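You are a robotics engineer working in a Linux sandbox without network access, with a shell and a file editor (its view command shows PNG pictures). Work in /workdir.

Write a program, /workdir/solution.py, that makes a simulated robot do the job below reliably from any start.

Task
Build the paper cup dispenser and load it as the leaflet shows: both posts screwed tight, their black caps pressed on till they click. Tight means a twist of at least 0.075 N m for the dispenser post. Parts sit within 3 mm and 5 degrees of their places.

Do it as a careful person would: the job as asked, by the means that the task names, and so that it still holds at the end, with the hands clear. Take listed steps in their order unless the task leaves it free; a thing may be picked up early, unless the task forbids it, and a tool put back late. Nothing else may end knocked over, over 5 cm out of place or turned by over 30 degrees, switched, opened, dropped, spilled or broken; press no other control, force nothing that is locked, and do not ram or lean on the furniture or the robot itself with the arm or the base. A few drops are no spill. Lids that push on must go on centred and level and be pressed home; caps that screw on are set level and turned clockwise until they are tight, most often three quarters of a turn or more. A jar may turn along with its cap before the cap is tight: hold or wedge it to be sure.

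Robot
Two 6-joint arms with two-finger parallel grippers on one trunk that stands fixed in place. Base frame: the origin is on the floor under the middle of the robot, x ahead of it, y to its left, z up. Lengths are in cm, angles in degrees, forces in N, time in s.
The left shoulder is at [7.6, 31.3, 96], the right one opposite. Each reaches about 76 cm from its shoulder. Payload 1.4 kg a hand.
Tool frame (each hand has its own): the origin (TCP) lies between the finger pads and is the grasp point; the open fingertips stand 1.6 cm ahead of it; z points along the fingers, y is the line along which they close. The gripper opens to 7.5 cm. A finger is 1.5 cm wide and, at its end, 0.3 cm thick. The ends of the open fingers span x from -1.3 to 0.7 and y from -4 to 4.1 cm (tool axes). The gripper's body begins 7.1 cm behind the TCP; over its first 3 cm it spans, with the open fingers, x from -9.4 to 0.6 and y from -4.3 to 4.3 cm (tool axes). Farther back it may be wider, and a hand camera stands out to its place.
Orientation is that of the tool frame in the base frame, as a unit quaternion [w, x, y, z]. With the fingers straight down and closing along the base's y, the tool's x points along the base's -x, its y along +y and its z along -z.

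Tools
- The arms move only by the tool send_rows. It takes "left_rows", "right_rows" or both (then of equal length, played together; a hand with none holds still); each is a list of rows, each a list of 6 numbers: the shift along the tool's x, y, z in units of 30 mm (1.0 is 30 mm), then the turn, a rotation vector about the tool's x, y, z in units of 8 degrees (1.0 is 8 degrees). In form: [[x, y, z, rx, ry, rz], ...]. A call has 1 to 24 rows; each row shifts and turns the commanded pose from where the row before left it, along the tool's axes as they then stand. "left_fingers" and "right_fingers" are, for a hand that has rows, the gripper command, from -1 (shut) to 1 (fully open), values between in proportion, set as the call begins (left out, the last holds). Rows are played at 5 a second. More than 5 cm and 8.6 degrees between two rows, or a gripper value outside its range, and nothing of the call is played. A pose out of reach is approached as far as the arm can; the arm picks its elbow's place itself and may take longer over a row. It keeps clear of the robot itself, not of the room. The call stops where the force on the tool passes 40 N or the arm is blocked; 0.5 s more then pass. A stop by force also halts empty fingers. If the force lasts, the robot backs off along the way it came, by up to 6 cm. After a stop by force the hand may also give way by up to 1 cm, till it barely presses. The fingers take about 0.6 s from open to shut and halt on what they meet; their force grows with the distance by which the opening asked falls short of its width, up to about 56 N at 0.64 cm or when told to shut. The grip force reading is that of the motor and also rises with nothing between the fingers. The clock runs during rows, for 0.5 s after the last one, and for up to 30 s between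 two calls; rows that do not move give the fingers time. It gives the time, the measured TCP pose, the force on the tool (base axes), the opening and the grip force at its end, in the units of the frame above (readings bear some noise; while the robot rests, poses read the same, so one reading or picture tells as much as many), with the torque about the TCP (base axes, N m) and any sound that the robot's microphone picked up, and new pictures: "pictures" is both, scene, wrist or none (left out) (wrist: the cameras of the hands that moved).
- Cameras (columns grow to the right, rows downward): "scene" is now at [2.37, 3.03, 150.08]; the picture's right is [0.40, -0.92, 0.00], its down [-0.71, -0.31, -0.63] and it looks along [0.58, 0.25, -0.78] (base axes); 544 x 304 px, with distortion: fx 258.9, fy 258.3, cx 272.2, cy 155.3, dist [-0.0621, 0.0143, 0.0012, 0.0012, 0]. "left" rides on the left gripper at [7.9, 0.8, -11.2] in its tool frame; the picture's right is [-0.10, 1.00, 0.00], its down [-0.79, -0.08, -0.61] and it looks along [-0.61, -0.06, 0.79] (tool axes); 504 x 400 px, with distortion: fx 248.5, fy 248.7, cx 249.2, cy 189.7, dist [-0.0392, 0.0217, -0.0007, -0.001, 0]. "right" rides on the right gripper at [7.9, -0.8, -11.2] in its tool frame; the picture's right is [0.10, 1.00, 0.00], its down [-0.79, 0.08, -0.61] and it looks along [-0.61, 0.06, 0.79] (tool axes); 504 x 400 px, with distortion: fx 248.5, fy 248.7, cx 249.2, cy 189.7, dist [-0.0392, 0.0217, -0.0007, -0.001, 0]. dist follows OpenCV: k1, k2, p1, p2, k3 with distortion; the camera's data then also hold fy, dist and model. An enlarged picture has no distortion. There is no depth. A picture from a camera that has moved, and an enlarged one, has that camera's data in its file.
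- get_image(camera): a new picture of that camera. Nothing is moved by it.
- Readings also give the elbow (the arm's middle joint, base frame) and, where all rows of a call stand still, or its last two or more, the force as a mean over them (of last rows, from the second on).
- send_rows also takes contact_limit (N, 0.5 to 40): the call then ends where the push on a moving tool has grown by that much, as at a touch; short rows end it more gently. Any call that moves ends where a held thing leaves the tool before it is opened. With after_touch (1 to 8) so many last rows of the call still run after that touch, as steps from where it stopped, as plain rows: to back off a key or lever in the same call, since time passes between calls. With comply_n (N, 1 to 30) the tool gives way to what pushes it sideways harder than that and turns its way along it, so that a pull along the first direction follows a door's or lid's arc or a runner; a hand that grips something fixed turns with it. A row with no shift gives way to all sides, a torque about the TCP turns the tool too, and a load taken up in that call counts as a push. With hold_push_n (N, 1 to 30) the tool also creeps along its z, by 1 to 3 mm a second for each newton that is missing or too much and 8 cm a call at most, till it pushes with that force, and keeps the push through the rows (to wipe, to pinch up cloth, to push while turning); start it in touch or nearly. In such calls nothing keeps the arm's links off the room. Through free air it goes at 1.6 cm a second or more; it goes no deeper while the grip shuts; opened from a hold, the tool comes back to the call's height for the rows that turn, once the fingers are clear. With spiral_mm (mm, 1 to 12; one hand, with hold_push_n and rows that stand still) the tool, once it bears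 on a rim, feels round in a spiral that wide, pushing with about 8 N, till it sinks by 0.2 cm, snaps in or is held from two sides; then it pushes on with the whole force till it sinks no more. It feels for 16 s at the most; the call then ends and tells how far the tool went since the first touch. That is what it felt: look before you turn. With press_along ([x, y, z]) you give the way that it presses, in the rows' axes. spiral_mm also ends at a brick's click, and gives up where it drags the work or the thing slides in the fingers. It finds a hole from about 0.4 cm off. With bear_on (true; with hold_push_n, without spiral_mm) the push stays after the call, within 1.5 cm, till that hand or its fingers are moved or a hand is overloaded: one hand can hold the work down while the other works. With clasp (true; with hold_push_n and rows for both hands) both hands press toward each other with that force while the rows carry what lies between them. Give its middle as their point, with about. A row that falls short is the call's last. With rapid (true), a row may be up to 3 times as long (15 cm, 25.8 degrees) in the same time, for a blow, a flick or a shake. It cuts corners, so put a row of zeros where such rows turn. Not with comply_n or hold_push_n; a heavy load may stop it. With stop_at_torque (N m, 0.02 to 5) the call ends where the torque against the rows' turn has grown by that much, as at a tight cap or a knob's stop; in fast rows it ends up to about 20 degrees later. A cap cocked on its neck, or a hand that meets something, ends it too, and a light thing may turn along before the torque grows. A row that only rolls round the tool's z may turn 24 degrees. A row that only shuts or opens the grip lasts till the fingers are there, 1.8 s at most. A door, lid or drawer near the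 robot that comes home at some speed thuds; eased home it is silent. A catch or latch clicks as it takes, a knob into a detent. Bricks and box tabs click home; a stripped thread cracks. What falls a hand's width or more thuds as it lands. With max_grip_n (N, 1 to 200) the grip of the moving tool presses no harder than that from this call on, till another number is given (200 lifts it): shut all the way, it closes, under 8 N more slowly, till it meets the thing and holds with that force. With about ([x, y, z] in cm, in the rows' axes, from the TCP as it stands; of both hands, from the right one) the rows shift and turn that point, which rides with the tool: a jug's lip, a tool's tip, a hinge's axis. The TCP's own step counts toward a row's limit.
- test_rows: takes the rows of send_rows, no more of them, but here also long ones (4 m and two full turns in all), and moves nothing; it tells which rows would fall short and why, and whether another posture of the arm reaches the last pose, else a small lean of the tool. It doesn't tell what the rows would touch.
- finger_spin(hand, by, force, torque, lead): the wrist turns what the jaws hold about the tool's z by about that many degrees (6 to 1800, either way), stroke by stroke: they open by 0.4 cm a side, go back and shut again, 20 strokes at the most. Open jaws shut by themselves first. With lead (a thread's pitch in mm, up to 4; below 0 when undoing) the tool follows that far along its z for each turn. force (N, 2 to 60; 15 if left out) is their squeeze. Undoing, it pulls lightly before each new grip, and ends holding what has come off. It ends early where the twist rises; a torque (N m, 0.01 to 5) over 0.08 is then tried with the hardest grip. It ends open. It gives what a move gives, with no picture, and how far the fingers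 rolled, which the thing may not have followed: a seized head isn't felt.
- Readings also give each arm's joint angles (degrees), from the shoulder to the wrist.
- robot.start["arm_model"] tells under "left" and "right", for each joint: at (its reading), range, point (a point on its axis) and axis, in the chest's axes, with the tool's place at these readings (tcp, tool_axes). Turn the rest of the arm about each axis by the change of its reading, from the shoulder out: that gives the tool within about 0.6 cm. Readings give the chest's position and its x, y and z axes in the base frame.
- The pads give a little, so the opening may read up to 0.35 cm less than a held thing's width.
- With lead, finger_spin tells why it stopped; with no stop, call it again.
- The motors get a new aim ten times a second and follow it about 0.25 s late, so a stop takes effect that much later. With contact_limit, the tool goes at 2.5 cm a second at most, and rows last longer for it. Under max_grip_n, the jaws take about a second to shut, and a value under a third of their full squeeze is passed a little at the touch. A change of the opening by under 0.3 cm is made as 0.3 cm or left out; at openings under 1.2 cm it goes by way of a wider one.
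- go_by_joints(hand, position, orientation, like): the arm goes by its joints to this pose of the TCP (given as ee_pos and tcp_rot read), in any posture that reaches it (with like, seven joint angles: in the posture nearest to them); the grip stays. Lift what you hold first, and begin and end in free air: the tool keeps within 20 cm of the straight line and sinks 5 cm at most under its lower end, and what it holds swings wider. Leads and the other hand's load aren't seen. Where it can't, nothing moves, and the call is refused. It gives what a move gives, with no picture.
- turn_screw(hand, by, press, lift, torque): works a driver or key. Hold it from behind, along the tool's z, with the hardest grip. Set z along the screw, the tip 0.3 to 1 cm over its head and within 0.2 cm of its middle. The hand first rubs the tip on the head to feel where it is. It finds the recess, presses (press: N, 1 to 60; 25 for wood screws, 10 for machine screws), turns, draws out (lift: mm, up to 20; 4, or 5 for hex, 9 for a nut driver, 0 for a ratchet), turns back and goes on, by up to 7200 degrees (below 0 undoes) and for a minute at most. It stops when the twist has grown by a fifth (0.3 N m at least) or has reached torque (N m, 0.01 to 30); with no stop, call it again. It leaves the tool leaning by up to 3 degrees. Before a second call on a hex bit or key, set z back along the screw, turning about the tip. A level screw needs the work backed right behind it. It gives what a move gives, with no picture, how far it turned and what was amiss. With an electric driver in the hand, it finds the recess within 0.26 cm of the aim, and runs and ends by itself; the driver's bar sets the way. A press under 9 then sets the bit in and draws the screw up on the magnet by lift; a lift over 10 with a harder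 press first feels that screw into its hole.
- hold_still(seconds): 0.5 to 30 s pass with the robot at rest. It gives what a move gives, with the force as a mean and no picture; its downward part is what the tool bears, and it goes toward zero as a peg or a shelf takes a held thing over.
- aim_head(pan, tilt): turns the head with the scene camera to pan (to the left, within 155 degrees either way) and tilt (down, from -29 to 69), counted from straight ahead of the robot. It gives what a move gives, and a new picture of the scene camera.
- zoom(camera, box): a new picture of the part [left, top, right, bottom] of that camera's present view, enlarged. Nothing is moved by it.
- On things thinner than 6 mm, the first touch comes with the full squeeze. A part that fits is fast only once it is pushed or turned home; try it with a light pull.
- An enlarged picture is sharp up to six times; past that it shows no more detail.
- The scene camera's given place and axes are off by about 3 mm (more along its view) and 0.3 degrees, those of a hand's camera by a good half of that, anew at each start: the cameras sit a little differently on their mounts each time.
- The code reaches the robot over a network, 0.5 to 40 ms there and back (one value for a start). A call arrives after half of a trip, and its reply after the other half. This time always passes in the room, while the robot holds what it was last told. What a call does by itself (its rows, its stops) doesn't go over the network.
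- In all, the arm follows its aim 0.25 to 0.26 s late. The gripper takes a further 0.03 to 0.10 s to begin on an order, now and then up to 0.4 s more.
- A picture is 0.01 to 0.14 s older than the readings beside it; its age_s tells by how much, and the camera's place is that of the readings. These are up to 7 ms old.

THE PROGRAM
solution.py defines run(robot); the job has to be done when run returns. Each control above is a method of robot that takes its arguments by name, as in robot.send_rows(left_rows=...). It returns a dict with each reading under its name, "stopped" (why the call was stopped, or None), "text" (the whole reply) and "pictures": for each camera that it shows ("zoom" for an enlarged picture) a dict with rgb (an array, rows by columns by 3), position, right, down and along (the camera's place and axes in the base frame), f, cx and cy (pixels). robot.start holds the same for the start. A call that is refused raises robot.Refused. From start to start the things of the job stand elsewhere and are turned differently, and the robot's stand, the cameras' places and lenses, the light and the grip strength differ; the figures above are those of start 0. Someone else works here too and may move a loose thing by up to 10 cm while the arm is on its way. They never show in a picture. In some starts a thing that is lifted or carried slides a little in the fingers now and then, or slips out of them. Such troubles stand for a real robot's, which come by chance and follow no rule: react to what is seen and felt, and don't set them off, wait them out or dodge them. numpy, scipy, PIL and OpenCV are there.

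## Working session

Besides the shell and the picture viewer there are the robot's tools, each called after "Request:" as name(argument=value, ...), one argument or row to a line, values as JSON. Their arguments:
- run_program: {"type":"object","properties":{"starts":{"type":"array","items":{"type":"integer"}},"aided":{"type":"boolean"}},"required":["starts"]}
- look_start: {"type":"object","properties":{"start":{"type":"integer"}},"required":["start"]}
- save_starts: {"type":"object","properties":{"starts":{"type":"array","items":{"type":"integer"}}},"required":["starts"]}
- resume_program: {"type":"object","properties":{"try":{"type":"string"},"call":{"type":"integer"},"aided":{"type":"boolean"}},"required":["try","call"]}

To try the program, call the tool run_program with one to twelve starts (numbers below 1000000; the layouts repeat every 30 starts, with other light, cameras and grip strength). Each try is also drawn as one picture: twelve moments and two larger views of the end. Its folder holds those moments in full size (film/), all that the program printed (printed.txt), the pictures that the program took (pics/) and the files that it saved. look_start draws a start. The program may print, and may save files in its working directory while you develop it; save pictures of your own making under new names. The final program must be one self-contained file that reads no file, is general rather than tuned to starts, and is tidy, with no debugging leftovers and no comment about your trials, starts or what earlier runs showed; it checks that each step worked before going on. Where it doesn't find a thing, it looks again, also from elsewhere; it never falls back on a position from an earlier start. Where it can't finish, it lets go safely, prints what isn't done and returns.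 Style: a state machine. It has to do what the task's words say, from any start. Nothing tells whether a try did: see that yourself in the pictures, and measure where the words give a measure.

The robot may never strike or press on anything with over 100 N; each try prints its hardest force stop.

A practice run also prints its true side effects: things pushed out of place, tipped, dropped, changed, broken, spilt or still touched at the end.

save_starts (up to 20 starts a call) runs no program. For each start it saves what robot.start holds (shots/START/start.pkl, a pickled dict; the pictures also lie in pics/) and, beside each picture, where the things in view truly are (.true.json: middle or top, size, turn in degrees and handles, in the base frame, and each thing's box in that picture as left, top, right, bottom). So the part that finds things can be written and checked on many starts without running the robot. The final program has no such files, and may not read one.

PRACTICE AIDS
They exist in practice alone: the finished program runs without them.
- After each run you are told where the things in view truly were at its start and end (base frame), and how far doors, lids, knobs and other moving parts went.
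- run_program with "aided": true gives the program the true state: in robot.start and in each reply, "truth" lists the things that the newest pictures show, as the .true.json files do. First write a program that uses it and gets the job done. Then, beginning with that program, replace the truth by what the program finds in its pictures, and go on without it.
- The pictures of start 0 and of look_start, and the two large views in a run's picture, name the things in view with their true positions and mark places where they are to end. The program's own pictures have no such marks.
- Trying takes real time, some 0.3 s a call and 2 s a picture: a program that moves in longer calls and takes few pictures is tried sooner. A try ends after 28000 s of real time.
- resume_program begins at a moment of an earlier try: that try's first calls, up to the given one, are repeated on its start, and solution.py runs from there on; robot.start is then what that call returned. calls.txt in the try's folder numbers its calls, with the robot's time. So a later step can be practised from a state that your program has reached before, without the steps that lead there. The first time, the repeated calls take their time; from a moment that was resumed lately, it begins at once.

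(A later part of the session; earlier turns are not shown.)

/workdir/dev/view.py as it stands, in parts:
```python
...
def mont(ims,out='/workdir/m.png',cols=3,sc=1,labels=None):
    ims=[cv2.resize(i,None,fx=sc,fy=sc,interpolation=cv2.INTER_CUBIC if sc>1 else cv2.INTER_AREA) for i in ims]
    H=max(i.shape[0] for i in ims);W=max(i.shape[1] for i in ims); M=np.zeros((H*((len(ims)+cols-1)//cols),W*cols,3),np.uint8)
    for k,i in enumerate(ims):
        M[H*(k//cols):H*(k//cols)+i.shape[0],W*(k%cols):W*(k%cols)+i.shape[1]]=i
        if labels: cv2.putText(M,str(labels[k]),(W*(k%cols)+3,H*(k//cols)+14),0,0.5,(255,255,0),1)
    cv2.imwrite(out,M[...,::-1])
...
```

Request:
run_program(
  starts=[13,42,47,50],
  aided=true,
)

```text
start 13: the program ran to its end; ended at 1206 s after 894 calls; force stops 0; side effects: cups stack is still touched; picture: runs/018_start13/film.png
truly, at the start (base frame, cm): dispenser foot middle [49.5, 2.9, 74.1], turned -78.0 degrees; blue ring plate middle [44.3, 37.0, 75.0], turned 0.0 degrees; rubber collar middle [47.3, 26.0, 74.9], turned -90.0 degrees; clear dispenser tube middle [64.7, 34.3, 78.0], turned -90.0 degrees; white ring plate middle [44.3, -24.0, 75.0], turned 0.0 degrees; tasting cup stack middle [70.8, -15.1, 78.6], turned 122.0 degrees; dispenser lid middle [45.3, -15.5, 75.2], turned 104.0 degrees; dispenser post middle [57.8, 38.5, 83.1], turned -90.0 degrees; dispenser post middle [57.8, -25.5, 83.1], turned -90.0 degrees; post cap middle [42.4, 16.2, 74.0], turned -153.0 degrees; post cap middle [35.4, -12.0, 74.8], turned 56.0 degrees; first dispenser parts board middle [48.3, 31.5, 73.9], turned -90.0 degrees; second dispenser parts board middle [48.3, -18.5, 73.9], turned -90.0 degrees
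truly, at the end (base frame, cm): dispenser foot middle [49.3, 2.9, 74.1], turned -77.0 degrees; blue ring plate middle [49.4, 2.9, 81.8], turned -77.0 degrees; rubber collar middle [49.4, 2.9, 82.5], turned -136.0 degrees; clear dispenser tube middle [49.3, 2.9, 87.6], turned -134.0 degrees; white ring plate middle [49.3, 2.9, 91.0], turned 103.0 degrees; tasting cup stack middle [49.1, 2.8, 97.9], turned 137.0 degrees; dispenser lid middle [45.3, -15.5, 75.2], turned 104.0 degrees; dispenser post middle [48.1, 8.0, 83.5], turned -119.0 degrees; dispenser post middle [50.5, -2.2, 83.5], turned -53.0 degrees; post cap middle [48.2, 8.0, 92.5], turned -151.0 degrees; post cap middle [50.5, -2.2, 92.5], turned 47.0 degrees; second dispenser parts board middle [48.3, -18.5, 73.9], turned -90.0 degrees; first dispenser parts board middle [48.3, 31.5, 73.9], turned -90.0 degrees; dispenser leaflet middle [81.8, 14.1, 86.3], turned -83.0 degrees
 z0 18.8
[858 1168s]    ! ['stops so far: 1']
[858 1168s] ALIGN
[859 1169s]    ! ['stops so far: 1']
[861 1169s]   look ['rz', 'lz'] 0.40/197 moved [-0.14 -0.08  0.01] 0.3 off [ 0.2  -0.24 20.05] lean 0.7 yaw 0.0 true-est [-0.52 -0.19 -0.28] tilt 9 z0 19.2
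[862 1170s]    ! ['stops so far: 1']
[863 1171s]    ! ['stops so far: 1']
[863 1171s]    settle True off [ 0.   -0.04 19.85] lean 0.3 lag [-0.21  0.65 -0.   -0.15  0.24  0.3 ]
[865 1171s]   look ['rz', 'lz'] 0.39/194 moved [0.01 0.02 0.05] 0.2 off [-0.01 -0.02 19.9 ] lean 0.5 yaw 0.0 true-est [-0.57 -0.21 -0.33] tilt 9 z0 19.1
[865 1171s]    settle True off [-0.01 -0.02 19.9 ] lean 0.5 lag [-0.21  0.65 -0.   -0.15  0.24  0.3 ]
[865 1171s] INSERT
[866 1172s]    ! ['stops so far: 1']
[867 1173s]    ! ['stops so far: 1']
[868 1174s]    ! ['stops so far: 1']
[869 1175s]    ! ['stops so far: 1']
[870 1176s]    ! ['stops so far: 1']
[871 1177s]    ! ['stops so far: 1']
[872 1178s]    ! ['stops so far: 1']
[873 1179s]    ! ['stops so far: 1']
[874 1180s]    ! ['stops so far: 1']
[875 1181s]    ! ['stops so far: 1']
[876 1182s]    ! ['stops so far: 1']
[877 1183s]    ! ['stops so far: 1']
[878 1184s]    ! ['stops so far: 1']
[879 1185s]    ! ['stops so far: 1']
[880 1186s]    ! ['stops so far: 1']
[881 1187s]    ! ['stops so far: 1']
[882 1188s]    ! ['stops so far: 1']
[883 1188s]    ! ['stops so far: 1']
[884 1190s]    ! ['stops so far: 1']
[885 1190s]    ! ['stops so far: 1']
[885 1190s]    sink 5.333906768591916 off [-0.07  0.19 19.53] lean 1.1 lag [-0.24  1.95  1.12  4.   -0.04  0.19]
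[886 1196s]    ! ['stops so far: 1']
[886 1196s]    wiggle ['stops so far: 1'] off [-0.03  0.22 19.5 ] lean 1.1 lag [-0.07  1.81  1.33  3.83 -0.25  0.19]
[887 1196s]    ! ['stops so far: 1']
[888 1198s]    ! ['stops so far: 1']
[888 1198s]    sink 5.299661113763193 off [-0.03  0.2  19.5 ] lean 1.1 lag [-0.13  1.82  1.32  4.64 -0.14 -0.18]
[889 1203s]    ! ['stops so far: 1']
[889 1203s]    wiggle ['stops so far: 1'] off [-0.06  0.14 19.5 ] lean 1.2 lag [-0.21  1.8   1.42  4.46  0.04  0.23]
[890 1204s]    ! ['stops so far: 1']
[891 1204s]    ! ['stops so far: 1']
[892 1205s]    ! ['stops so far: 1']
[892 1205s]    sink 5.216705235776146 off [ 0.01  0.22 19.42] lean 1.2 lag [-0.11  2.18  1.34  5.37  0.04 -0.26]
[894 1205s]   look ['rz', 'lz'] 0.38/224 moved [-0.13 -0.21  0.19] 2.1 off [ 0.18  0.04 19.61] lean 3.2 yaw 0.0 true-est [-0.57 -0.12 -0.23] tilt 11 z0 18.8
[894 1205s] SETBACK the cups does not go in
calls 894 real 2653

start 42: the program ran to its end; ended at 627 s after 370 calls; force stops 0; side effects: none; picture: runs/018_start42/film.png
truly, at the start (base frame, cm): dispenser foot middle [52.2, 6.6, 74.1], turned -106.0 degrees; blue ring plate middle [47.5, 36.1, 75.0], turned -1.0 degrees; rubber collar middle [50.3, 25.1, 74.9], turned -91.0 degrees; clear dispenser tube middle [70.6, 27.3, 78.0], turned -128.0 degrees; white ring plate middle [49.3, -24.0, 75.0], turned 0.0 degrees; tasting cup stack middle [65.1, -9.7, 79.4], turned -4.0 degrees; dispenser lid middle [52.3, -13.0, 75.2], turned -90.0 degrees; dispenser post middle [61.1, 37.3, 83.1], turned -91.0 degrees; dispenser post middle [62.8, -25.5, 83.1], turned -90.0 degrees; post cap middle [43.0, 29.7, 74.8], turned -139.0 degrees; post cap middle [40.9, -14.0, 74.8],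 turned 165.0 degrees; first dispenser parts board middle [51.4, 30.5, 73.9], turned -91.0 degrees; second dispenser parts board middle [53.3, -18.5, 73.9], turned -90.0 degrees
truly, at the end (base frame, cm): dispenser foot middle [52.4, 6.4, 74.1], turned -105.0 degrees; blue ring plate middle [52.3, 6.4, 81.8], turned -105.0 degrees; rubber collar middle [52.3, 6.5, 82.5], turned -116.0 degrees; clear dispenser tube middle [52.3, 6.4, 87.6], turned -143.0 degrees; white ring plate middle [49.0, -23.8, 75.0], turned 1.0 degrees; tasting cup stack middle [65.1, -9.7, 79.4], turned -4.0 degrees; dispenser lid middle [52.3, -13.0, 75.2], turned -90.0 degrees; dispenser post middle [53.7, 11.5, 83.5], turned -109.0 degrees; dispenser post middle [51.0, 1.4, 83.5], turned -52.0 degrees; post cap middle [43.0, 29.7, 74.8], turned -139.0 degrees; post cap middle [40.9, -14.0, 74.8], turned 165.0 degrees; second dispenser parts board middle [53.3, -18.5, 73.9], turned -90.0 degrees; first dispenser parts board middle [51.4, 30.5, 73.9], turned -91.0 degrees
'lz'] 0.37/280 moved [ 0.01  0.   -0.  ] 0.0 true-est [-0.03  0.03 -0.03] tilt 0 z0 0.0
[310 564s]   look ['lz'] 0.45/196 moved [-0. -0.  0.] 0.0 true-est [-0.03  0.03 -0.03] tilt 0 z0 0.0
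[316 570s]    settle False [-0.18 -0.03 -0.62]
[319 574s]   look ['lz'] 0.45/173 moved [0.08 0.02 0.36] 0.6 true-est [-0.3   0.02 -1.03] tilt 2 z0 5.2
[319 574s] CARRY opening 5.42
[321 578s]   look ['l'] 0.40/101 moved [-0.11 -0.14 -0.06] 1.7 off [ 0.49 -0.52 11.4 ] lean 3.2 yaw 0.0 true-est [-0.12  0.18 -0.13] tilt 1 z0 11.2
[323 578s]   look ['lz', 'sz'] 0.47/261 moved [ 0.01 -0.01 -0.05] 0.5 off [ 0.49 -0.5  11.35] lean 3.6 yaw 0.0 true-est [-0.16  0.2  -0.08] tilt 1 z0 11.2
[326 584s]   look ['r'] 0.20/47 moved [-0.01  0.    0.  ] 0.0 off [ 0.49 -0.55 11.33] lean 3.7 yaw 0.0 true-est [-0.12  0.2  -0.06] tilt 1 z0 11.2
[326 584s] ALIGN
[329 584s]   look ['lz', 'rz'] 0.44/317 moved [0.03 0.19 0.03] 0.3 off [-0.47 -0.24 10.87] lean 0.7 yaw 0.0 true-est [-0.1   0.14 -0.11] tilt 2 z0 10.6
[335 590s]    settle False off [ 0.08  0.02 10.85] lean 0.5 lag [ 0.16  0.6   0.1   0.19  0.15 -0.4 ]
[337 590s]   look ['lz', 'rz'] 0.50/321 moved [-0.01 -0.04 -0.01] 0.1 off [ 0.12  0.01 10.85] lean 0.6 yaw 0.0 true-est [-0.13  0.14  0.01] tilt 2 z0 10.6
[339 592s]    settle True off [ 0.01  0.03 10.82] lean 0.8 lag [ 0.09  0.62  0.13  0.21  0.16 -0.3 ]
[339 592s] INSERT
[345 598s]    sink 0.5901120737955523 off [0.02 0.07 9.79] lean 0.5 lag [0.24 0.8  0.12 0.18 0.05 0.57]
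[347 598s]   look ['lz', 'rz'] 0.56/123 moved [-0.02  0.01 -0.03] 1.2 off [0.01 0.04 9.76] lean 1.1 yaw 0.0 true-est [-0.1   0.03 -0.  ] tilt 2 z0 9.6
[347 598s] SLIDE
[349 600s]    sink 0.3904455799039681 off [-0.01  0.06  9.75] lean 1.2 lag [0.2  1.27 0.09 0.25 0.07 0.57]
[349 600s] RELEASE
[351 602s] INSPECT
[353 602s]   look ['lz', 'sz'] 0.39/214 moved [-0.08  0.04  0.37] 0.9 off [-0.02 -0.07  9.77] lean 0.8 yaw 0.0 true-est [ 0.   -0.02 -0.1 ] tilt 0 z0 9.6
[353 602s] CHOOSE
[356 611s] PICK white plate right w 2.6 at [-5.39  0.    1.22] tilt 35 cost 0.9
[360 617s]   look ['r', 'rz'] 0.85/501 moved [-0.   -0.01 -0.  ] 0.2 true-est [ 0.03  0.03 -0.02] tilt 0 z0 1.6
[362 618s]   look ['rz'] 0.84/336 moved [ 0.   -0.01 -0.  ] 0.0 true-est [ 0.03  0.04 -0.02] tilt 0 z0 1.6
[368 624s]    settle False [ 0.13 -0.01  0.17]
[370 627s]    ! ['stopped in row 3 (right hand): the held thing left the tool; the commanded pose is now the measured one']
[370 627s] SETBACK the white plate is not in the fingers
calls 370 real 893

start 47: the program ran to its end; ended at 1113 s after 845 calls; force stops 0; side effects: cups stack is still touched; picture: runs/018_start47/film.png
truly, at the start (base frame, cm): dispenser foot middle [41.6, 3.4, 74.1], turned -76.0 degrees; blue ring plate middle [39.3, 32.0, 75.0], turned 0.0 degrees; rubber collar middle [41.0, 23.2, 74.9], turned -14.0 degrees; clear dispenser tube middle [62.0, 24.4, 78.0], turned -81.0 degrees; white ring plate middle [39.3, -29.0, 75.0], turned 0.0 degrees; tasting cup stack middle [52.4, -14.2, 79.4], turned -136.0 degrees; dispenser lid middle [42.3, -18.0, 75.2], turned -90.0 degrees; dispenser post middle [52.8, 33.5, 83.1], turned -90.0 degrees; post cap middle [32.4, 11.1, 74.0], turned 177.0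 degrees; post cap middle [39.8, -10.4, 74.0], turned -138.0 degrees; second dispenser parts board middle [43.3, -23.5, 73.9], turned -90.0 degrees; first dispenser parts board middle [43.3, 26.5, 73.9], turned -90.0 degrees
truly, at the end (base frame, cm): dispenser foot middle [41.7, 3.5, 74.1], turned -75.0 degrees; blue ring plate middle [41.7, 3.5, 81.8], turned -75.0 degrees; rubber collar middle [41.7, 3.5, 82.5], turned -22.0 degrees; clear dispenser tube middle [41.7, 3.5, 87.6], turned -116.0 degrees; white ring plate middle [41.6, 3.5, 91.0], turned 105.0 degrees; tasting cup stack middle [41.7, 3.8, 95.9], turned -103.0 degrees; dispenser lid middle [42.3, -18.0, 75.2], turned -90.0 degrees; dispenser post middle [40.4, 8.5, 83.5], turned -121.0 degrees; dispenser post middle [43.0, -1.5, 83.5], turned -53.0 degrees; post cap middle [40.4, 8.5, 92.5], turned 174.0 degrees; post cap middle [43.0, -1.5, 92.5], turned -114.0 degrees; first dispenser parts board middle [43.3, 26.5, 73.9], turned -90.0 degrees; second dispenser parts board middle [43.3, -23.5, 73.9], turned -90.0 degrees; dispenser leaflet middle [77.9, 7.6, 86.3], turned -92.0 degrees
ed [-0.07 -0.03 -0.05] 0.1 off [ 0.03 -0.08 19.84] lean 0.9 yaw 0.0 true-est [-0.06 -0.09 -0.1 ] tilt 1 z0 19.6
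[795 1058s]    settle False off [ 0.03 -0.12 19.52] lean 1.1 lag [ 0.   -0.62 -0.44  0.2  -0.12  0.3 ]
[795 1058s] INSERT
[797 1060s]    sink 5.286569744506394 off [ 0.04  0.07 19.49] lean 0.9 lag [ 0.18  0.49  0.05 -0.26 -0.13 -0.08]
[798 1065s]    wiggle [] off [ 0.17 -0.   18.91] lean 1.5 lag [ 0.2   0.01 -0.35 -0.07 -0.02 -0.28]
[800 1067s]    sink 4.666811601091851 off [ 0.03  0.06 18.87] lean 1.4 lag [ 0.26  0.39 -0.17 -0.15 -0.12 -0.28]
[801 1072s]    wiggle [] off [ 0.12 -0.11 18.35] lean 2.2 lag [ 0.04 -0.04 -0.54 -0.15  0.27 -0.48]
[803 1074s]    sink 4.311306544041784 off [-0.15  0.22 18.51] lean 1.5 lag [ 0.03  0.42 -0.23 -0.07  0.17 -0.08]
[805 1074s]   look ['rz', 'lz'] 0.59/223 moved [0.04 0.12 0.  ] 0.6 off [-0.25  0.29 18.51] lean 0.9 yaw 0.0 true-est [-0.13 -0.01 -0.17] tilt 1 z0 18.3
[806 1075s] ALIGN
[809 1076s]   look ['rz', 'lz'] 0.46/225 moved [-0.02  0.02  0.09] 0.1 off [-0.02 -0.21 19.77] lean 0.7 yaw 0.0 true-est [-0.1  -0.03 -0.42] tilt 1 z0 19.2
[815 1082s]    settle False off [-0.07  0.16 19.74] lean 0.1 lag [-0.04 -0.55  0.18  0.26 -0.07 -0.21]
[817 1082s]   look ['rz', 'lz'] 0.48/224 moved [ 0.06 -0.05  0.06] 0.1 off [-0.01  0.2  19.79] lean 0.1 yaw 0.0 true-est [-0.04  0.01 -0.45] tilt 2 z0 19.2
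[823 1088s]    settle False off [ 0.02  0.   19.83] lean 0.3 lag [-0.07 -0.32 -0.38  0.2   0.12  0.3 ]
[825 1088s]   look ['rz', 'lz'] 0.48/224 moved [ 0.01 -0.03  0.01] 0.0 off [ 0.04  0.01 19.84] lean 0.3 yaw 0.0 true-est [-0.09  0.02 -0.5 ] tilt 1 z0 19.2
[831 1094s]    settle False off [-0.02  0.01 19.82] lean 0.5 lag [-0.06 -0.76  0.48  0.08  0.02 -0.3 ]
[831 1094s] INSERT
[835 1098s]    sink 5.136435723284663 off [-0.08  0.15 19.34] lean 0.7 lag [-0.07  0.58  0.7  -0.27  0.12 -0.2 ]
[836 1103s]    wiggle [] off [ 0.11  0.15 18.64] lean 1.4 lag [-0.01 -0.08  0.39 -0.11  0.4  -0.29]
[839 1105s]    sink 4.215815494177718 off [ 0.02  0.01 18.42] lean 1.8 lag [ 0.27  0.28  0.6  -0.39  0.11 -0.11]
[840 1111s]    wiggle [] off [-0.11  0.18 17.97] lean 1.9 lag [-0.01 -0.16  0.32  0.36  0.42 -0.41]
[843 1113s]    sink 3.6470454416630247 off [-0.18  0.09 17.85] lean 2.1 lag [-0.06  0.38  0.47  0.05  0.4  -0.54]
[845 1113s]   look ['rz', 'lz'] 0.56/199 moved [-0.03 -0.   -0.2 ] 0.3 off [-0.18  0.05 17.65] lean 1.9 yaw 0.0 true-est [-0.07  0.02 -0.31] tilt 1 z0 17.2
[845 1113s] SETBACK the cups does not go in
calls 845 real 1953

start 50: the program ran to its end; ended at 661 s after 410 calls; force stops 0; side effects: cups low is still touched; picture: runs/018_start50/film.png
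truly, at the start (base frame, cm): dispenser foot middle [49.6, 11.5, 74.1], turned -123.0 degrees; blue ring plate middle [40.9, 41.2, 75.0], turned 2.0 degrees; rubber collar middle [44.4, 30.3, 74.9], turned -88.0 degrees; clear dispenser tube middle [65.3, 30.6, 78.0], turned -76.0 degrees; white ring plate middle [44.3, -19.0, 75.0], turned 0.0 degrees; tasting cup stack middle [59.7, -8.4, 79.4], turned 103.0 degrees; dispenser lid middle [46.5, -10.7, 75.2], turned 86.0 degrees; dispenser post middle [54.4, 43.2, 83.1], turned -88.0 degrees; dispenser post middle [57.8, -20.5, 83.1], turned -90.0 degrees; post cap middle [35.8, 33.3, 74.8], turned 114.0 degrees; post cap middle [35.4, 0.9, 74.0], turned 137.0 degrees; second dispenser parts board middle [48.3, -13.5, 73.9], turned -90.0 degrees; first dispenser parts board middle [45.2, 35.9, 73.9], turned -88.0 degrees
truly, at the end (base frame, cm): dispenser foot middle [49.7, 11.4, 74.1], turned -122.0 degrees; blue ring plate middle [49.9, 11.3, 93.2], turned -132.0 degrees; rubber collar middle [44.4, 30.3, 74.9], turned -88.0 degrees; clear dispenser tube middle [65.3, 30.6, 78.0], turned -76.0 degrees; white ring plate middle [44.3, -19.0, 75.0], turned 0.0 degrees; tasting cup stack middle [59.7, -8.4, 79.4], turned 103.0 degrees; dispenser lid middle [46.5, -10.7, 75.2], turned 86.0 degrees; dispenser post middle [52.4, 15.9, 83.5], turned -108.0 degrees; dispenser post middle [46.9, 7.0, 83.5], turned -64.0 degrees; post cap middle [35.8, 33.3, 74.8], turned 114.0 degrees; post cap middle [35.4, 0.9, 74.0], turned 137.0 degrees; first dispenser parts board middle [45.2, 35.9, 73.9], turned -88.0 degrees; second dispenser parts board middle [48.3, -13.5, 73.9], turned -90.0 degrees; dispenser leaflet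 middle [82.6, 2.9, 86.3], turned -78.0 degrees
['lz', 'rz'] 0.41/378 moved [-0.03  0.05 -0.12] 0.5 off [-0.14  0.31 21.07] lean 0.9 yaw -0.3 true-est [-0.09  0.12 -0.11] tilt 0 z0 20.8
[351 597s]    settle False off [-0.01  0.   20.27] lean 0.5 lag [-0.08 -0.62  0.14  0.28 -0.29  0.3 ]
[353 597s]   look ['lz', 'rz'] 0.41/372 moved [ 0.02 -0.01  0.03] 0.1 off [-0.01  0.03 20.29] lean 0.6 yaw -0.3 true-est [-0.09  0.08 -0.14] tilt 1 z0 19.9
[358 602s]    settle True off [ 0.    0.03 20.15] lean 0.9 lag [ 0.19  0.04  0.51  0.2  -0.07  0.29]
[358 602s] INSERT
[369 612s]    sink 3.3494592243364565 off [-0.01  0.09 19.95] lean 1.3 lag [ 0.12  2.03  1.51 -0.03 -0.28  0.45]
[370 618s]    wiggle [] off [-0.04  0.2  19.92] lean 1.2 lag [-0.02  1.96  1.53  0.46 -0.09 -0.15]
[372 620s]    sink 3.2858569154176394 off [-0.04  0.21 19.89] lean 1.1 lag [ 0.17  2.42  1.46  1.25 -0.07 -0.83]
[373 625s]    wiggle [] off [ 0.06  0.4  19.86] lean 0.9 lag [ 0.11  2.34  1.48  1.55  0.41 -0.33]
[376 628s]    sink 3.2336356348232442 off [ 0.    0.33 19.83] lean 0.9 lag [0.07 2.95 1.45 3.05 1.51 0.72]
[378 628s]   look ['lz', 'rz'] 0.43/372 moved [ 0.15 -0.14  0.17] 0.8 off [ 0.05  0.52 20.  ] lean 0.5 yaw -0.7 true-est [-0.09  0.09 -0.14] tilt 1 z0 19.7
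[379 629s] ALIGN
[382 630s]   look ['lz', 'rz'] 0.42/373 moved [-0.09  0.02 -0.11] 0.4 off [ 0.17 -0.07 20.34] lean 0.3 yaw -0.2 true-est [-0.12  0.08 -0.08] tilt 1 z0 20.2
[384 632s]    settle True off [ 0.02 -0.02 20.24] lean 0.2 lag [ 0.23  0.64  0.11 -0.13 -0.23 -0.3 ]
[386 632s]   look ['lz', 'rz'] 0.42/368 moved [0.03 0.04 0.08] 0.1 off [-0.03 -0.01 20.32] lean 0.1 yaw 0.0 true-est [-0.08  0.15 -0.17] tilt 1 z0 20.1
[386 632s]    settle True off [-0.03 -0.01 20.32] lean 0.1 lag [ 0.23  0.64  0.11 -0.13 -0.23 -0.3 ]
[386 632s] INSERT
[402 647s]    sink 3.2665156839139797 off [-0.04  0.06 19.87] lean 1.1 lag [-0.11  3.09  1.9  -0.05 -0.23  0.49]
[403 652s]    wiggle [] off [ 0.03  0.1  19.88] lean 1.2 lag [-0.05  2.99  2.02  0.07 -0.04 -0.01]
[405 654s]    sink 3.2421810579487413 off [ 0.    0.11 19.84] lean 1.1 lag [ 0.03  3.47  1.97  0.38  0.06 -0.61]
[406 659s]    wiggle [] off [ 0.07  0.25 19.81] lean 0.8 lag [ 0.12  3.53  1.77  0.84  0.26 -0.42]
[408 661s]    sink 3.216498982994466 off [-0.03  0.28 19.82] lean 0.8 lag [0.02 3.83 1.99 1.47 1.01 0.06]
[410 661s]   look ['lz', 'rz'] 0.42/370 moved [ 0.08 -0.09  0.18] 1.1 off [ 0.01  0.39 20.  ] lean 0.4 yaw 0.2 true-est [-0.09  0.09 -0.14] tilt 0 z0 19.8
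[410 661s] SETBACK the blue plate does not go in
calls 410 real 952
```

```bash
cd /workdir; grep -v "stops so far: 1'\]$" runs/018_start47/printed.txt | grep -v "settle\|look" | cut -c1-170 | head -150
```

```text
[0 0s] SURVEY
[4 4s] CALIBRATE
[18 26s] CHOOSE
[19 26s] PICK post left w 1.2 at [ 0.   0.  12.2] tilt 28 cost 0.1
[34 39s] CARRY opening 1.09
[41 47s] ALIGN
[52 54s] INSERT
[57 59s]    sink 0.9034510074699682 off [0.05 0.05 2.2 ] lean 0.5 lag [ 0.28  1.22 -0.06 -0.02  0.35 -0.04]
[58 64s]    wiggle [] off [0.13 0.   1.91] lean 0.7 lag [ 0.2   0.66 -0.01  0.27  0.56  0.06]
[61 67s]    sink 0.3210558249309656 off [-0.11 -0.31  1.62] lean 1.4 lag [ 0.18  1.3  -0.08 -0.44  0.76 -0.09]
[63 67s] SCREW
[91 207s]    ! ['stopped in row 12 (left hand): the torque grew by the amount asked; the commanded pose is now the measured one']
[93 212s]    ! ['stopped in row 7 (left hand): the torque grew by the amount asked; the commanded pose is now the measured one']
[93 212s] RELEASE
[95 215s] INSPECT
[97 215s] CHOOSE
[99 219s] PICK post right w 1.2 at [ 0.   0.  12.2] tilt 28 cost 0.1
[109 228s] CARRY opening 1.09
[116 236s] ALIGN
[122 239s] INSERT
[127 244s]    sink 0.8563096417031346 off [-0.11  0.06  2.16] lean 0.1 lag [ 0.16  0.74  0.23 -0.19 -0.26 -0.2 ]
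[128 249s]    wiggle [] off [-0.02  0.15  1.85] lean 0.5 lag [ 0.02  0.16  0.47 -0.06  0.22  0.11]
[131 252s]    sink 0.3474468342848809 off [0.03 0.01 1.65] lean 0.8 lag [ 0.08  0.76  0.51 -0.37  0.21 -0.29]
[133 252s] SCREW
[161 396s]    ! ['stopped in row 12 (right hand): the torque grew by the amount asked; the commanded pose is now the measured one']
[164 401s]    ! ['stopped in row 5 (right hand): the torque grew by the amount asked; the commanded pose is now the measured one']
[164 401s] RELEASE
[166 404s] INSPECT
[168 404s] CHOOSE
[171 411s] PICK blue plate left w 2.6 at [-4.96  0.    1.31] tilt 7 cost 0.4
[186 425s] CARRY opening 2.52
[193 434s] ALIGN
[207 443s] INSERT
[214 449s]    sink 2.4571704355201263 off [ 0.05  0.08 19.06] lean 2.0 lag [-0.04  0.79  0.14  0.16 -0.01 -0.3 ]
[215 454s]    wiggle [] off [ 0.05  0.04 18.73] lean 2.5 lag [ 0.11  0.29  0.2   0.12  0.01 -0.4 ]
[220 459s]    sink 1.4578359096229718 off [ 0.07  0.09 18.06] lean 2.2 lag [-0.06  0.84  0.18  0.2   0.08  0.1 ]
[221 464s]    wiggle [] off [ 0.08  0.07 17.95] lean 2.4 lag [-0.12  0.47  0.35  0.05  0.2  -0.51]
[223 466s]    sink 1.3012497560173415 off [ 0.05  0.06 17.9 ] lean 2.5 lag [ 0.01  0.93  0.34  0.27  0.01 -0.66]
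[226 468s] ALIGN
[241 478s] INSERT
[245 482s]    sink 3.2434790463166507 off [ 0.14  0.09 19.84] lean 0.7 lag [-0.17  1.09 -0.09 -0.14 -0.06 -0.1 ]
[246 487s]    wiggle [] off [ 0.13  0.07 19.35] lean 1.2 lag [-0.15  0.36  0.   -0.2  -0.05 -0.11]
[250 491s]    sink 2.241116566272794 off [-0.1  -0.05 18.84] lean 2.3 lag [-0.07  0.81 -0.14 -0.71 -0.18 -0.11]
[251 496s]    wiggle [] off [ 0.14  0.   18.63] lean 2.2 lag [-0.26  0.28  0.24 -0.41  0.27 -0.12]
[256 500s]    sink 1.3368420615952346 off [ 0.19  0.16 17.94] lean 2.1 lag [-0.38  0.37  0.85 -0.18  0.04 -0.  ]
[259 502s] ALIGN
[273 512s] INSERT
[282 520s]    sink 2.2317128637456136 off [-0.01  0.16 18.83] lean 2.0 lag [-0.2   0.73  0.05 -0.41  0.36  0.06]
[283 525s]    wiggle [] off [-0.03  0.21 18.61] lean 2.2 lag [-0.16  0.5  -0.08 -0.22  0.18 -0.15]
[286 528s]    sink 1.7606119639453794 off [ 0.03  0.09 18.36] lean 2.4 lag [-0.19  1.14 -0.44  0.    0.14 -0.14]
[287 533s]    wiggle [] off [-0.    0.03 17.74] lean 3.4 lag [-0.07  0.09 -0.04 -0.36 -0.05 -0.44]
[290 536s]    sink 0.8829861141001913 off [ 0.03  0.01 17.48] lean 2.5 lag [ 0.01  0.64 -0.08  0.02 -0.69  0.05]
[293 537s] ALIGN
[302 542s] INSERT
[311 551s]    sink 2.256165563295255 off [-0.    0.   18.86] lean 1.8 lag [-0.12  1.21 -0.52  0.19 -0.15  0.14]
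[312 556s]    wiggle [] off [ 0.05 -0.04 18.38] lean 2.5 lag [-0.04  0.36 -0.2   0.04  0.05 -0.35]
[314 558s]    sink 1.7516454002459483 off [ 0.11  0.02 18.35] lean 2.2 lag [-0.01  0.88 -0.23  0.32 -0.07  0.25]
[315 563s]    wiggle [] off [ 0.12 -0.05 18.19] lean 2.7 lag [-0.15  0.57 -0.12  0.13  0.46 -0.05]
[318 566s]    sink 1.418935203659771 off [-0.03  0.25 18.02] lean 2.2 lag [-0.48 -0.27  0.77 -0.36  0.26  0.17]
[321 567s] ALIGN
[334 576s] INSERT
[346 587s]    sink 1.4495826844454598 off [-0.    0.01 18.05] lean 2.8 lag [ 0.27  0.59  0.07 -0.29 -0.08  0.21]
[347 592s]    wiggle [] off [ 0.04 -0.04 17.75] lean 3.0 lag [ 0.16  0.42 -0.37  0.21  0.22  0.01]
[352 597s]    sink 0.42025459233278184 off [ 0.01  0.01 17.02] lean 2.8 lag [ 0.22  0.73 -0.26  0.16  0.12 -0.29]
[354 597s] SLIDE
[357 601s]    sink 0.022559165760526412 off [ 0.03  0.02 12.59] lean 0.5 lag [-0.04  0.84 -0.07  0.45 -0.04  0.26]
[357 601s] RELEASE
[359 604s] INSPECT
[361 604s] CHOOSE
[364 612s] PICK collar left w 0.3 at [0.15 2.9  3.18] tilt 0 cost 1.0
[374 622s] CARRY opening 0.22
[382 634s] ALIGN
[401 648s] INSERT
[409 655s]    sink 0.5905680271795006 off [0.01 0.01 8.54] lean 0.4 lag [-0.27  1.39 -0.18  0.01 -0.06 -0.2 ]
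[411 655s] SLIDE
[413 657s]    sink 0.26911814321107386 off [0.01 0.   8.47] lean 0.7 lag [-0.11  1.56  0.37 -0.71 -0.06 -0.17]
[413 657s] RELEASE
[415 659s] INSPECT
[417 659s] CHOOSE
[420 668s] PICK tube left w 5.5 at [0. 0. 7.] tilt 28 cost 0.1
[435 683s] CARRY opening 5.38
[442 692s] ALIGN
[462 706s] INSERT
[466 710s]    sink 1.3429289552692296 off [ 0.11  0.08 10.54] lean 0.2 lag [-0.19  1.19  0.08  0.33  0.06  0.07]
[467 715s]    wiggle [] off [-0.09 -0.09  9.97] lean 1.1 lag [-0.    0.42  0.09  0.03 -0.14  0.07]
[470 717s]    sink 0.56929779555972 off [0.04 0.05 9.77] lean 0.9 lag [-0.05  1.08  0.   -0.16 -0.02  0.02]
[472 717s] SLIDE
[474 720s]    sink 0.3389996043517556 off [0.11 0.05 9.64] lean 1.4 lag [ 0.    1.4   0.3  -0.2  -0.    0.02]
[474 720s] RELEASE
[476 722s] INSPECT
[478 722s] CHOOSE
[481 730s] PICK white plate right w 2.6 at [-5.29  0.    1.27] tilt 28 cost 1.2
[492 741s] CARRY opening 2.52
[499 752s] ALIGN
[514 762s] INSERT
[526 774s]    sink 1.895429325963022 off [-0.05  0.08 19.9 ] lean 1.0 lag [ 0.2   1.88  1.13  1.29 -3.06 -0.22]
[527 779s]    wiggle [] off [ 0.07 -0.01 19.04] lean 2.1 lag [ 0.11  0.93  1.06  1.19 -2.76 -0.32]
[530 781s]    sink 0.8507071138178617 off [ 0.02 -0.03 18.85] lean 2.1 lag [ 0.27  1.73  0.73  0.87 -2.02  0.03]
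[531 787s]    wiggle [] off [ 0.09 -0.14 17.63] lean 3.5 lag [-0.03  0.25  0.98  0.67 -1.21 -0.77]
[531 787s]    sink -0.36628852584598803 off [ 0.09 -0.14 17.63] lean 3.5 lag [-0.03  0.25  0.98  0.67 -1.21 -0.77]
[533 787s] SLIDE
[535 789s]    sink 0.1270794403525315 off [-0.02 -0.03 17.79] lean 0.8 lag [-0.04  0.98  0.51  1.08 -1.13 -1.33]
[535 789s] RELEASE
[537 791s] INSPECT
[539 791s] CHOOSE
[542 800s] PICK cap left w 1.7 at [-0.18  0.    2.09] tilt 21 cost 0.8
[552 812s] CARRY opening 1.65
[559 821s] ALIGN
[569 828s] INSERT
[576 834s]    sink -0.02747512055128709 off [ 0.01 -0.   18.87] lean 1.6 lag [-0.11  0.9   0.06  0.02 -0.03  0.1 ]
[578 834s] SLIDE
[581 838s]    sink 0.1495131949259445 off [-0.04  0.07 18.68] lean 1.8 lag [-0.24  1.32  0.14 -0.07 -0.04  0.22]
[581 838s] RELEASE
[583 840s] INSPECT
[585 840s] CHOOSE
[588 848s] PICK cap left w 1.7 at [-0.18  0.    2.09] tilt 21 cost 0.7
[603 864s] CARRY opening 1.62
[610 873s] ALIGN
[628 885s] INSERT
[634 890s]    sink 0.8317864182854464 off [ 0.06  0.08 19.73] lean 0.4 lag [ 0.02  1.44 -0.18 -0.19  0.18  0.65]
[635 896s]    wiggle [] off [ 0.05  0.08 19.21] lean 1.0 lag [-0.03  0.7  -0.02 -0.3   0.16  0.06]
[638 898s]    sink -0.0850243976673255 off [ 0.06  0.05 18.81] lean 1.5 lag [ 0.07  0.83  0.16 -0.16  0.06 -0.35]
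[640 898s] SLIDE
[640 898s]    sink 4.4901149863108e-05 off [-0.    0.04 18.76] lean 1.9 lag [ 0.07  0.83  0.16 -0.16  0.06 -0.35]
[640 898s] RELEASE
[642 901s] INSPECT
[644 901s] CHOOSE
[647 911s] PICK cups right w 4.84 at [ 0.  0. 10.] tilt 28 cost 0.1
[660 924s] CARRY opening 4.68
[667 933s] ALIGN
[681 943s] INSERT
[687 948s]    sink 4.5067218160219085 off [-0.1   0.2  18.71] lean 1.0 lag [-0.19  1.03 -0.63  0.61  0.06 -0.12]
[688 954s]    wiggle [] off [ 0.08  0.26 18.33] lean 1.6 lag [-0.2   0.26 -0.06  0.16  0.46 -0.22]
[692 957s]    sink 3.592813724995537 off [-0.03 -0.   17.79] lean 2.2 lag [ 0.1   1.1  -0.95  0.82  0.06 -0.4 ]
[693 962s]    wiggle [] off [-0.02 -0.06 17.54] lean 2.7 lag [-0.17  0.17  0.18 -0.02  0.53 -0.09]
[695 964s]    sink 3.304270784528285 off [ 0.01 -0.01 17.5 ] lean 2.8 lag [-0.02  0.61  0.18 -0.34  0.35  0.3 ]
[698 966s] ALIGN
[713 977s] INSERT
[716 980s]    sink 5.3130542193159584 off [-0.02  0.06 19.51] lean 0.9 lag [ 0.01  0.81  1.06 -0.1  -0.04 -0.2 ]
[717 985s]    wiggle [] off [-0.06  0.04 19.13] lean 1.4 lag [ 0.03  0.16  1.33 -0.29 -0.13 -0.  ]
[719 987s]    sink 4.898936733321861 off [ 0.08  0.14 19.1 ] lean 1.3 lag [ 0.23  0.58  1.43 -0.29  0.07  0.31]
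[720 992s]    wiggle [] off [ 0.21  0.11 18.94] lean 1.7 lag [ 0.24  0.19  1.8  -0.71  0.07 -0.3 ]
[727 998s]    sink 3.4739737472059176 off [-0.14  0.07 17.67] lean 2.5 lag [ 0.17  1.06  0.44  0.42 -0.03 -0.02]
[730 1000s] ALIGN
[753 1016s] INSERT
[764 1026s]    sink 3.6271456954887498 off [ 0.01  0.04 17.83] lean 2.6 lag [ 0.17  0.71  0.26  0.25 -0.09  0.01]
[765 1032s]    wiggle [] off [ 0.11  0.03 17.26] lean 3.3 lag [ 0.19 -0.04  0.37  0.16  0.01 -0.19]
[768 1034s]    sink 2.8845618436354243 off [-0.01  0.05 17.08] lean 3.2 lag [ 0.22  0.75 -0.13  0.6   0.1  -0.09]
[769 1040s]    wiggle [] off [ 0.01 -0.11 16.85] lean 3.7 lag [ 0.09  0.54 -0.27  0.44  0.12 -0.4 ]
[772 1042s]    sink 2.423599284757671 off [-0.04  0.06 16.62] lean 3.7 lag [ 0.14  0.91 -0.11  0.08  0.1   0.05]
```

View /workdir/runs/018_start13/film.png

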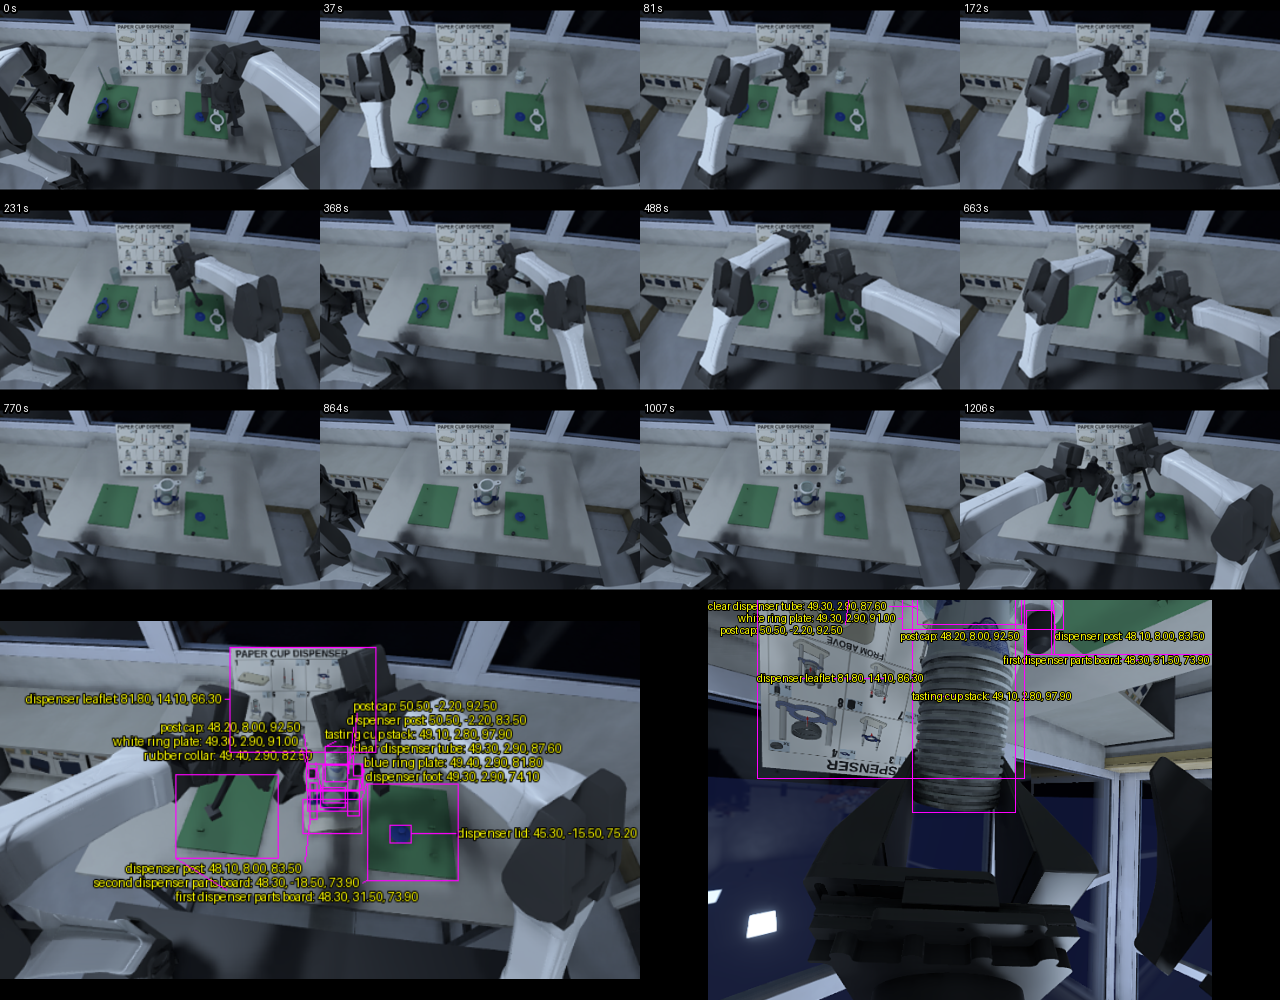

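```bash
cd /workdir; grep -h "!" runs/018_*/printed.txt | sed 's/^\[[^]]*\]//' | sort | uniq -c | sort -rn | cut -c1-250; grep -n "PICK blue" -A16 runs/018_start50/printed.txt | cut -c1-190; grep -n "PICK tube" -A7 runs/018_start42/printed.txt | cut -c1-190; grep -n "PICK cups" -A24 runs/018_start13/printed.txt | grep -v "far: 1'\]$" | cut -c1-220; sed -n 64,72p runs/018_start47/calls.txt
```

```text
    193     ! ['stops so far: 1']
      3     ! ['stopped in row 5 (right hand): the torque grew by the amount asked; the commanded pose is now the measured one']
      2     ! ['stopped in row 5 (left hand): the torque grew by the amount asked; the commanded pose is now the measured one']
      2     ! ['stopped in row 13 (right hand): the torque grew by the amount asked; the commanded pose is now the measured one']
      2     ! ['stopped in row 13 (left hand): the torque grew by the amount asked; the commanded pose is now the measured one']
      2     ! ['stopped in row 12 (right hand): the torque grew by the amount asked; the commanded pose is now the measured one']
      2     ! ['stopped in row 12 (left hand): the torque grew by the amount asked; the commanded pose is now the measured one']
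      1     ! ['stops so far: 1', 'stopped in row 2 (right hand): the arm was blocked; the commanded pose is now the measured one']
      1     ! ['stopped in row 9 (right hand): the torque grew by the amount asked; the commanded pose is now the measured one']
      1     ! ['stopped in row 8 (left hand): the torque grew by the amount asked; the commanded pose is now the measured one']
      1     ! ['stopped in row 7 (left hand): the torque grew by the amount asked; the commanded pose is now the measured one']
      1     ! ['stopped in row 3 (right hand): the held thing left the tool; the commanded pose is now the measured one']
86:[215 457s] PICK blue plate left w 1.0 at [-1.77  2.56  1.27] tilt 28 cost 1.9
87-[219 462s]   look ['l', 'lz'] 0.68/448 moved [ 0.01 -0.01  0.  ] 0.2 true-est [-0.   -0.05 -0.01] tilt 0 z0 1.6
88-[221 463s]   look ['lz'] 0.65/293 moved [-0.  0. -0.] 0.0 true-est [-0.   -0.05 -0.01] tilt 0 z0 1.6
89-[227 469s]    settle False [-0.08 -0.01  0.05]
90-[230 471s]   look ['lz'] 0.47/215 moved [ 0.4   0.18 -0.02] 5.3 true-est [-0.   -0.18  0.05] tilt 1 z0 4.4
91-[230 471s] CARRY opening 0.97
92-[233 479s]   look ['l'] 0.51/120 moved [ 0.1  -0.19  0.11] 0.4 off [-0.11  0.5  21.56] lean 0.5 yaw -0.1 true-est [-0.13  0.25 -0.11] tilt 1 z0 21.3
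93-[235 479s]   look ['lz', 'sz'] 0.40/257 moved [-0.01  0.09  0.09] 0.4 off [-0.18  0.45 21.65] lean 0.2 yaw 0.2 true-est [-0.12  0.16 -0.19] tilt 1 z0 21.3
94-[238 484s]   look ['r'] 0.31/50 moved [-0.    0.   -0.01] 0.0 off [-0.18  0.48 21.68] lean 0.2 yaw 0.2 true-est [-0.04  0.08 -0.22] tilt 1 z0 21.3
95-[238 484s] ALIGN
96-[241 485s]   look ['lz', 'rz'] 0.43/387 moved [-0.01  0.03  0.02] 0.6 off [-0.04 -0.03 20.3 ] lean 0.3 yaw 0.3 true-est [-0.04  0.13 -0.14] tilt 1 z0 20.0
97-[243 488s]    settle True off [-0.01 -0.01 20.08] lean 0.4 lag [-0.19  0.54 -0.04  0.19  0.23 -0.4 ]
98-[245 488s]   look ['lz', 'rz'] 0.44/387 moved [0.01 0.02 0.03] 0.1 off [-0.03 -0.02 20.1 ] lean 0.5 yaw 0.1 true-est [-0.05  0.14 -0.14] tilt 1 z0 19.8
99-[246 489s]    settle True off [ 0.   -0.01 20.11] lean 0.5 lag [-0.19  0.54 -0.01  0.17  0.21 -0.4 ]
100-[246 489s] INSERT
101-[260 502s]    sink 3.288950294493887 off [-0.01  0.07 19.89] lean 0.6 lag [-0.08  3.17  1.2  -0.64  0.8  -0.48]
102-[261 507s]    wiggle [] off [ 0.03  0.51 19.84] lean 0.4 lag [-0.06  2.77  1.56  0.12  1.21 -0.87]
134:[304 558s] PICK tube left w 5.5 at [0.  0.  8.2] tilt 42 cost 0.4
135-[308 563s]   look ['l', 'lz'] 0.37/280 moved [ 0.01  0.   -0.  ] 0.0 true-est [-0.03  0.03 -0.03] tilt 0 z0 0.0
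136-[310 564s]   look ['lz'] 0.45/196 moved [-0. -0.  0.] 0.0 true-est [-0.03  0.03 -0.03] tilt 0 z0 0.0
137-[316 570s]    settle False [-0.18 -0.03 -0.62]
138-[319 574s]   look ['lz'] 0.45/173 moved [0.08 0.02 0.36] 0.6 true-est [-0.3   0.02 -1.03] tilt 2 z0 5.2
139-[319 574s] CARRY opening 5.42
140-[321 578s]   look ['l'] 0.40/101 moved [-0.11 -0.14 -0.06] 1.7 off [ 0.49 -0.52 11.4 ] lean 3.2 yaw 0.0 true-est [-0.12  0.18 -0.13] tilt 1 z0 11.2
141-[323 578s]   look ['lz', 'sz'] 0.47/261 moved [ 0.01 -0.01 -0.05] 0.5 off [ 0.49 -0.5  11.35] lean 3.6 yaw 0.0 true-est [-0.16  0.2  -0.08] tilt 1 z0 11.2
338:[706 1007s] PICK cups right w 4.84 at [ 0.  0. 10.] tilt 49 cost 0.3
341-[710 1012s]   look ['r', 'rz'] 0.49/298 moved [ 0. -0. -0.] 0.0 true-est [-0.04  0.04 -0.03] tilt 0 z0 0.0
343-[712 1013s]   look ['rz'] 0.56/206 moved [-0.  0.  0.] 0.0 true-est [-0.04  0.04 -0.03] tilt 0 z0 0.0
350-[718 1019s]    settle False [0.01 0.01 0.  ]
353-[721 1023s]   look ['rz'] 0.75/161 moved [0.17 0.   0.05] 0.6 true-est [-0.01  0.05 -0.08] tilt 2 z0 0.0
354-[721 1023s] CARRY opening 4.71
356-[723 1026s]   look ['r'] 0.60/98 moved [ 0.12 -0.04  0.08] 1.2 off [-0.17 -0.95 19.85] lean 3.9 yaw 0.0 true-est [-0.19 -0.13 -0.17] tilt 4 z0 19.3
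357-[725 1026s]   look ['rz', 'sz'] 0.59/196 moved [-0.08  0.    0.03] 1.1 off [-0.19 -1.01 19.89] lean 3.7 yaw 0.0 true-est [-0.13 -0.03 -0.21] tilt 4 z0 19.3
360-[728 1031s]   look ['l'] 0.42/35 moved [-0.01 -0.01  0.01] 0.1 off [-0.22 -1.06 19.92] lean 3.7 yaw 0.0 true-est [-0.07 -0.05 -0.24] tilt 4 z0 19.3
361-[728 1031s] ALIGN
64 71.8 s send_rows
65 74.8 s send_rows
66 78.9 s send_rows
67 79.8 s send_rows
68 80.7 s send_rows
69 88.5 s send_rows
70 92.7 s send_rows
71 100.0 s send_rows
72 104.1 s send_rows
```

```bash
cd /workdir; cat >> dev/view.py <<'E'
def show(run,calls,cols=3,sc=1):
    fs=[f for c in calls for f in sorted(glob.glob('/workdir/runs/%s*/shot%04d_*.jpg'%(run,c)))]; mont([cv2.imread(f)[...,::-1] for f in fs],cols=cols,sc=sc,labels=[f.split('/')[-1][4:-4] for f in fs])
if __name__=='__main__': show(sys.argv[1],[int(a) for a in sys.argv[2:]])
E
ls runs/018_start50/shot* | awk -F/ '{print $3}' | grep -A14 -m1 "shot01[7-9].*pick" | tr '\n' ' '
```

```text
(no output)
```

```bash
cd /workdir; python dev/view.py 018_start50 221 230 235 241 260 378
```

```text
(no output)
```

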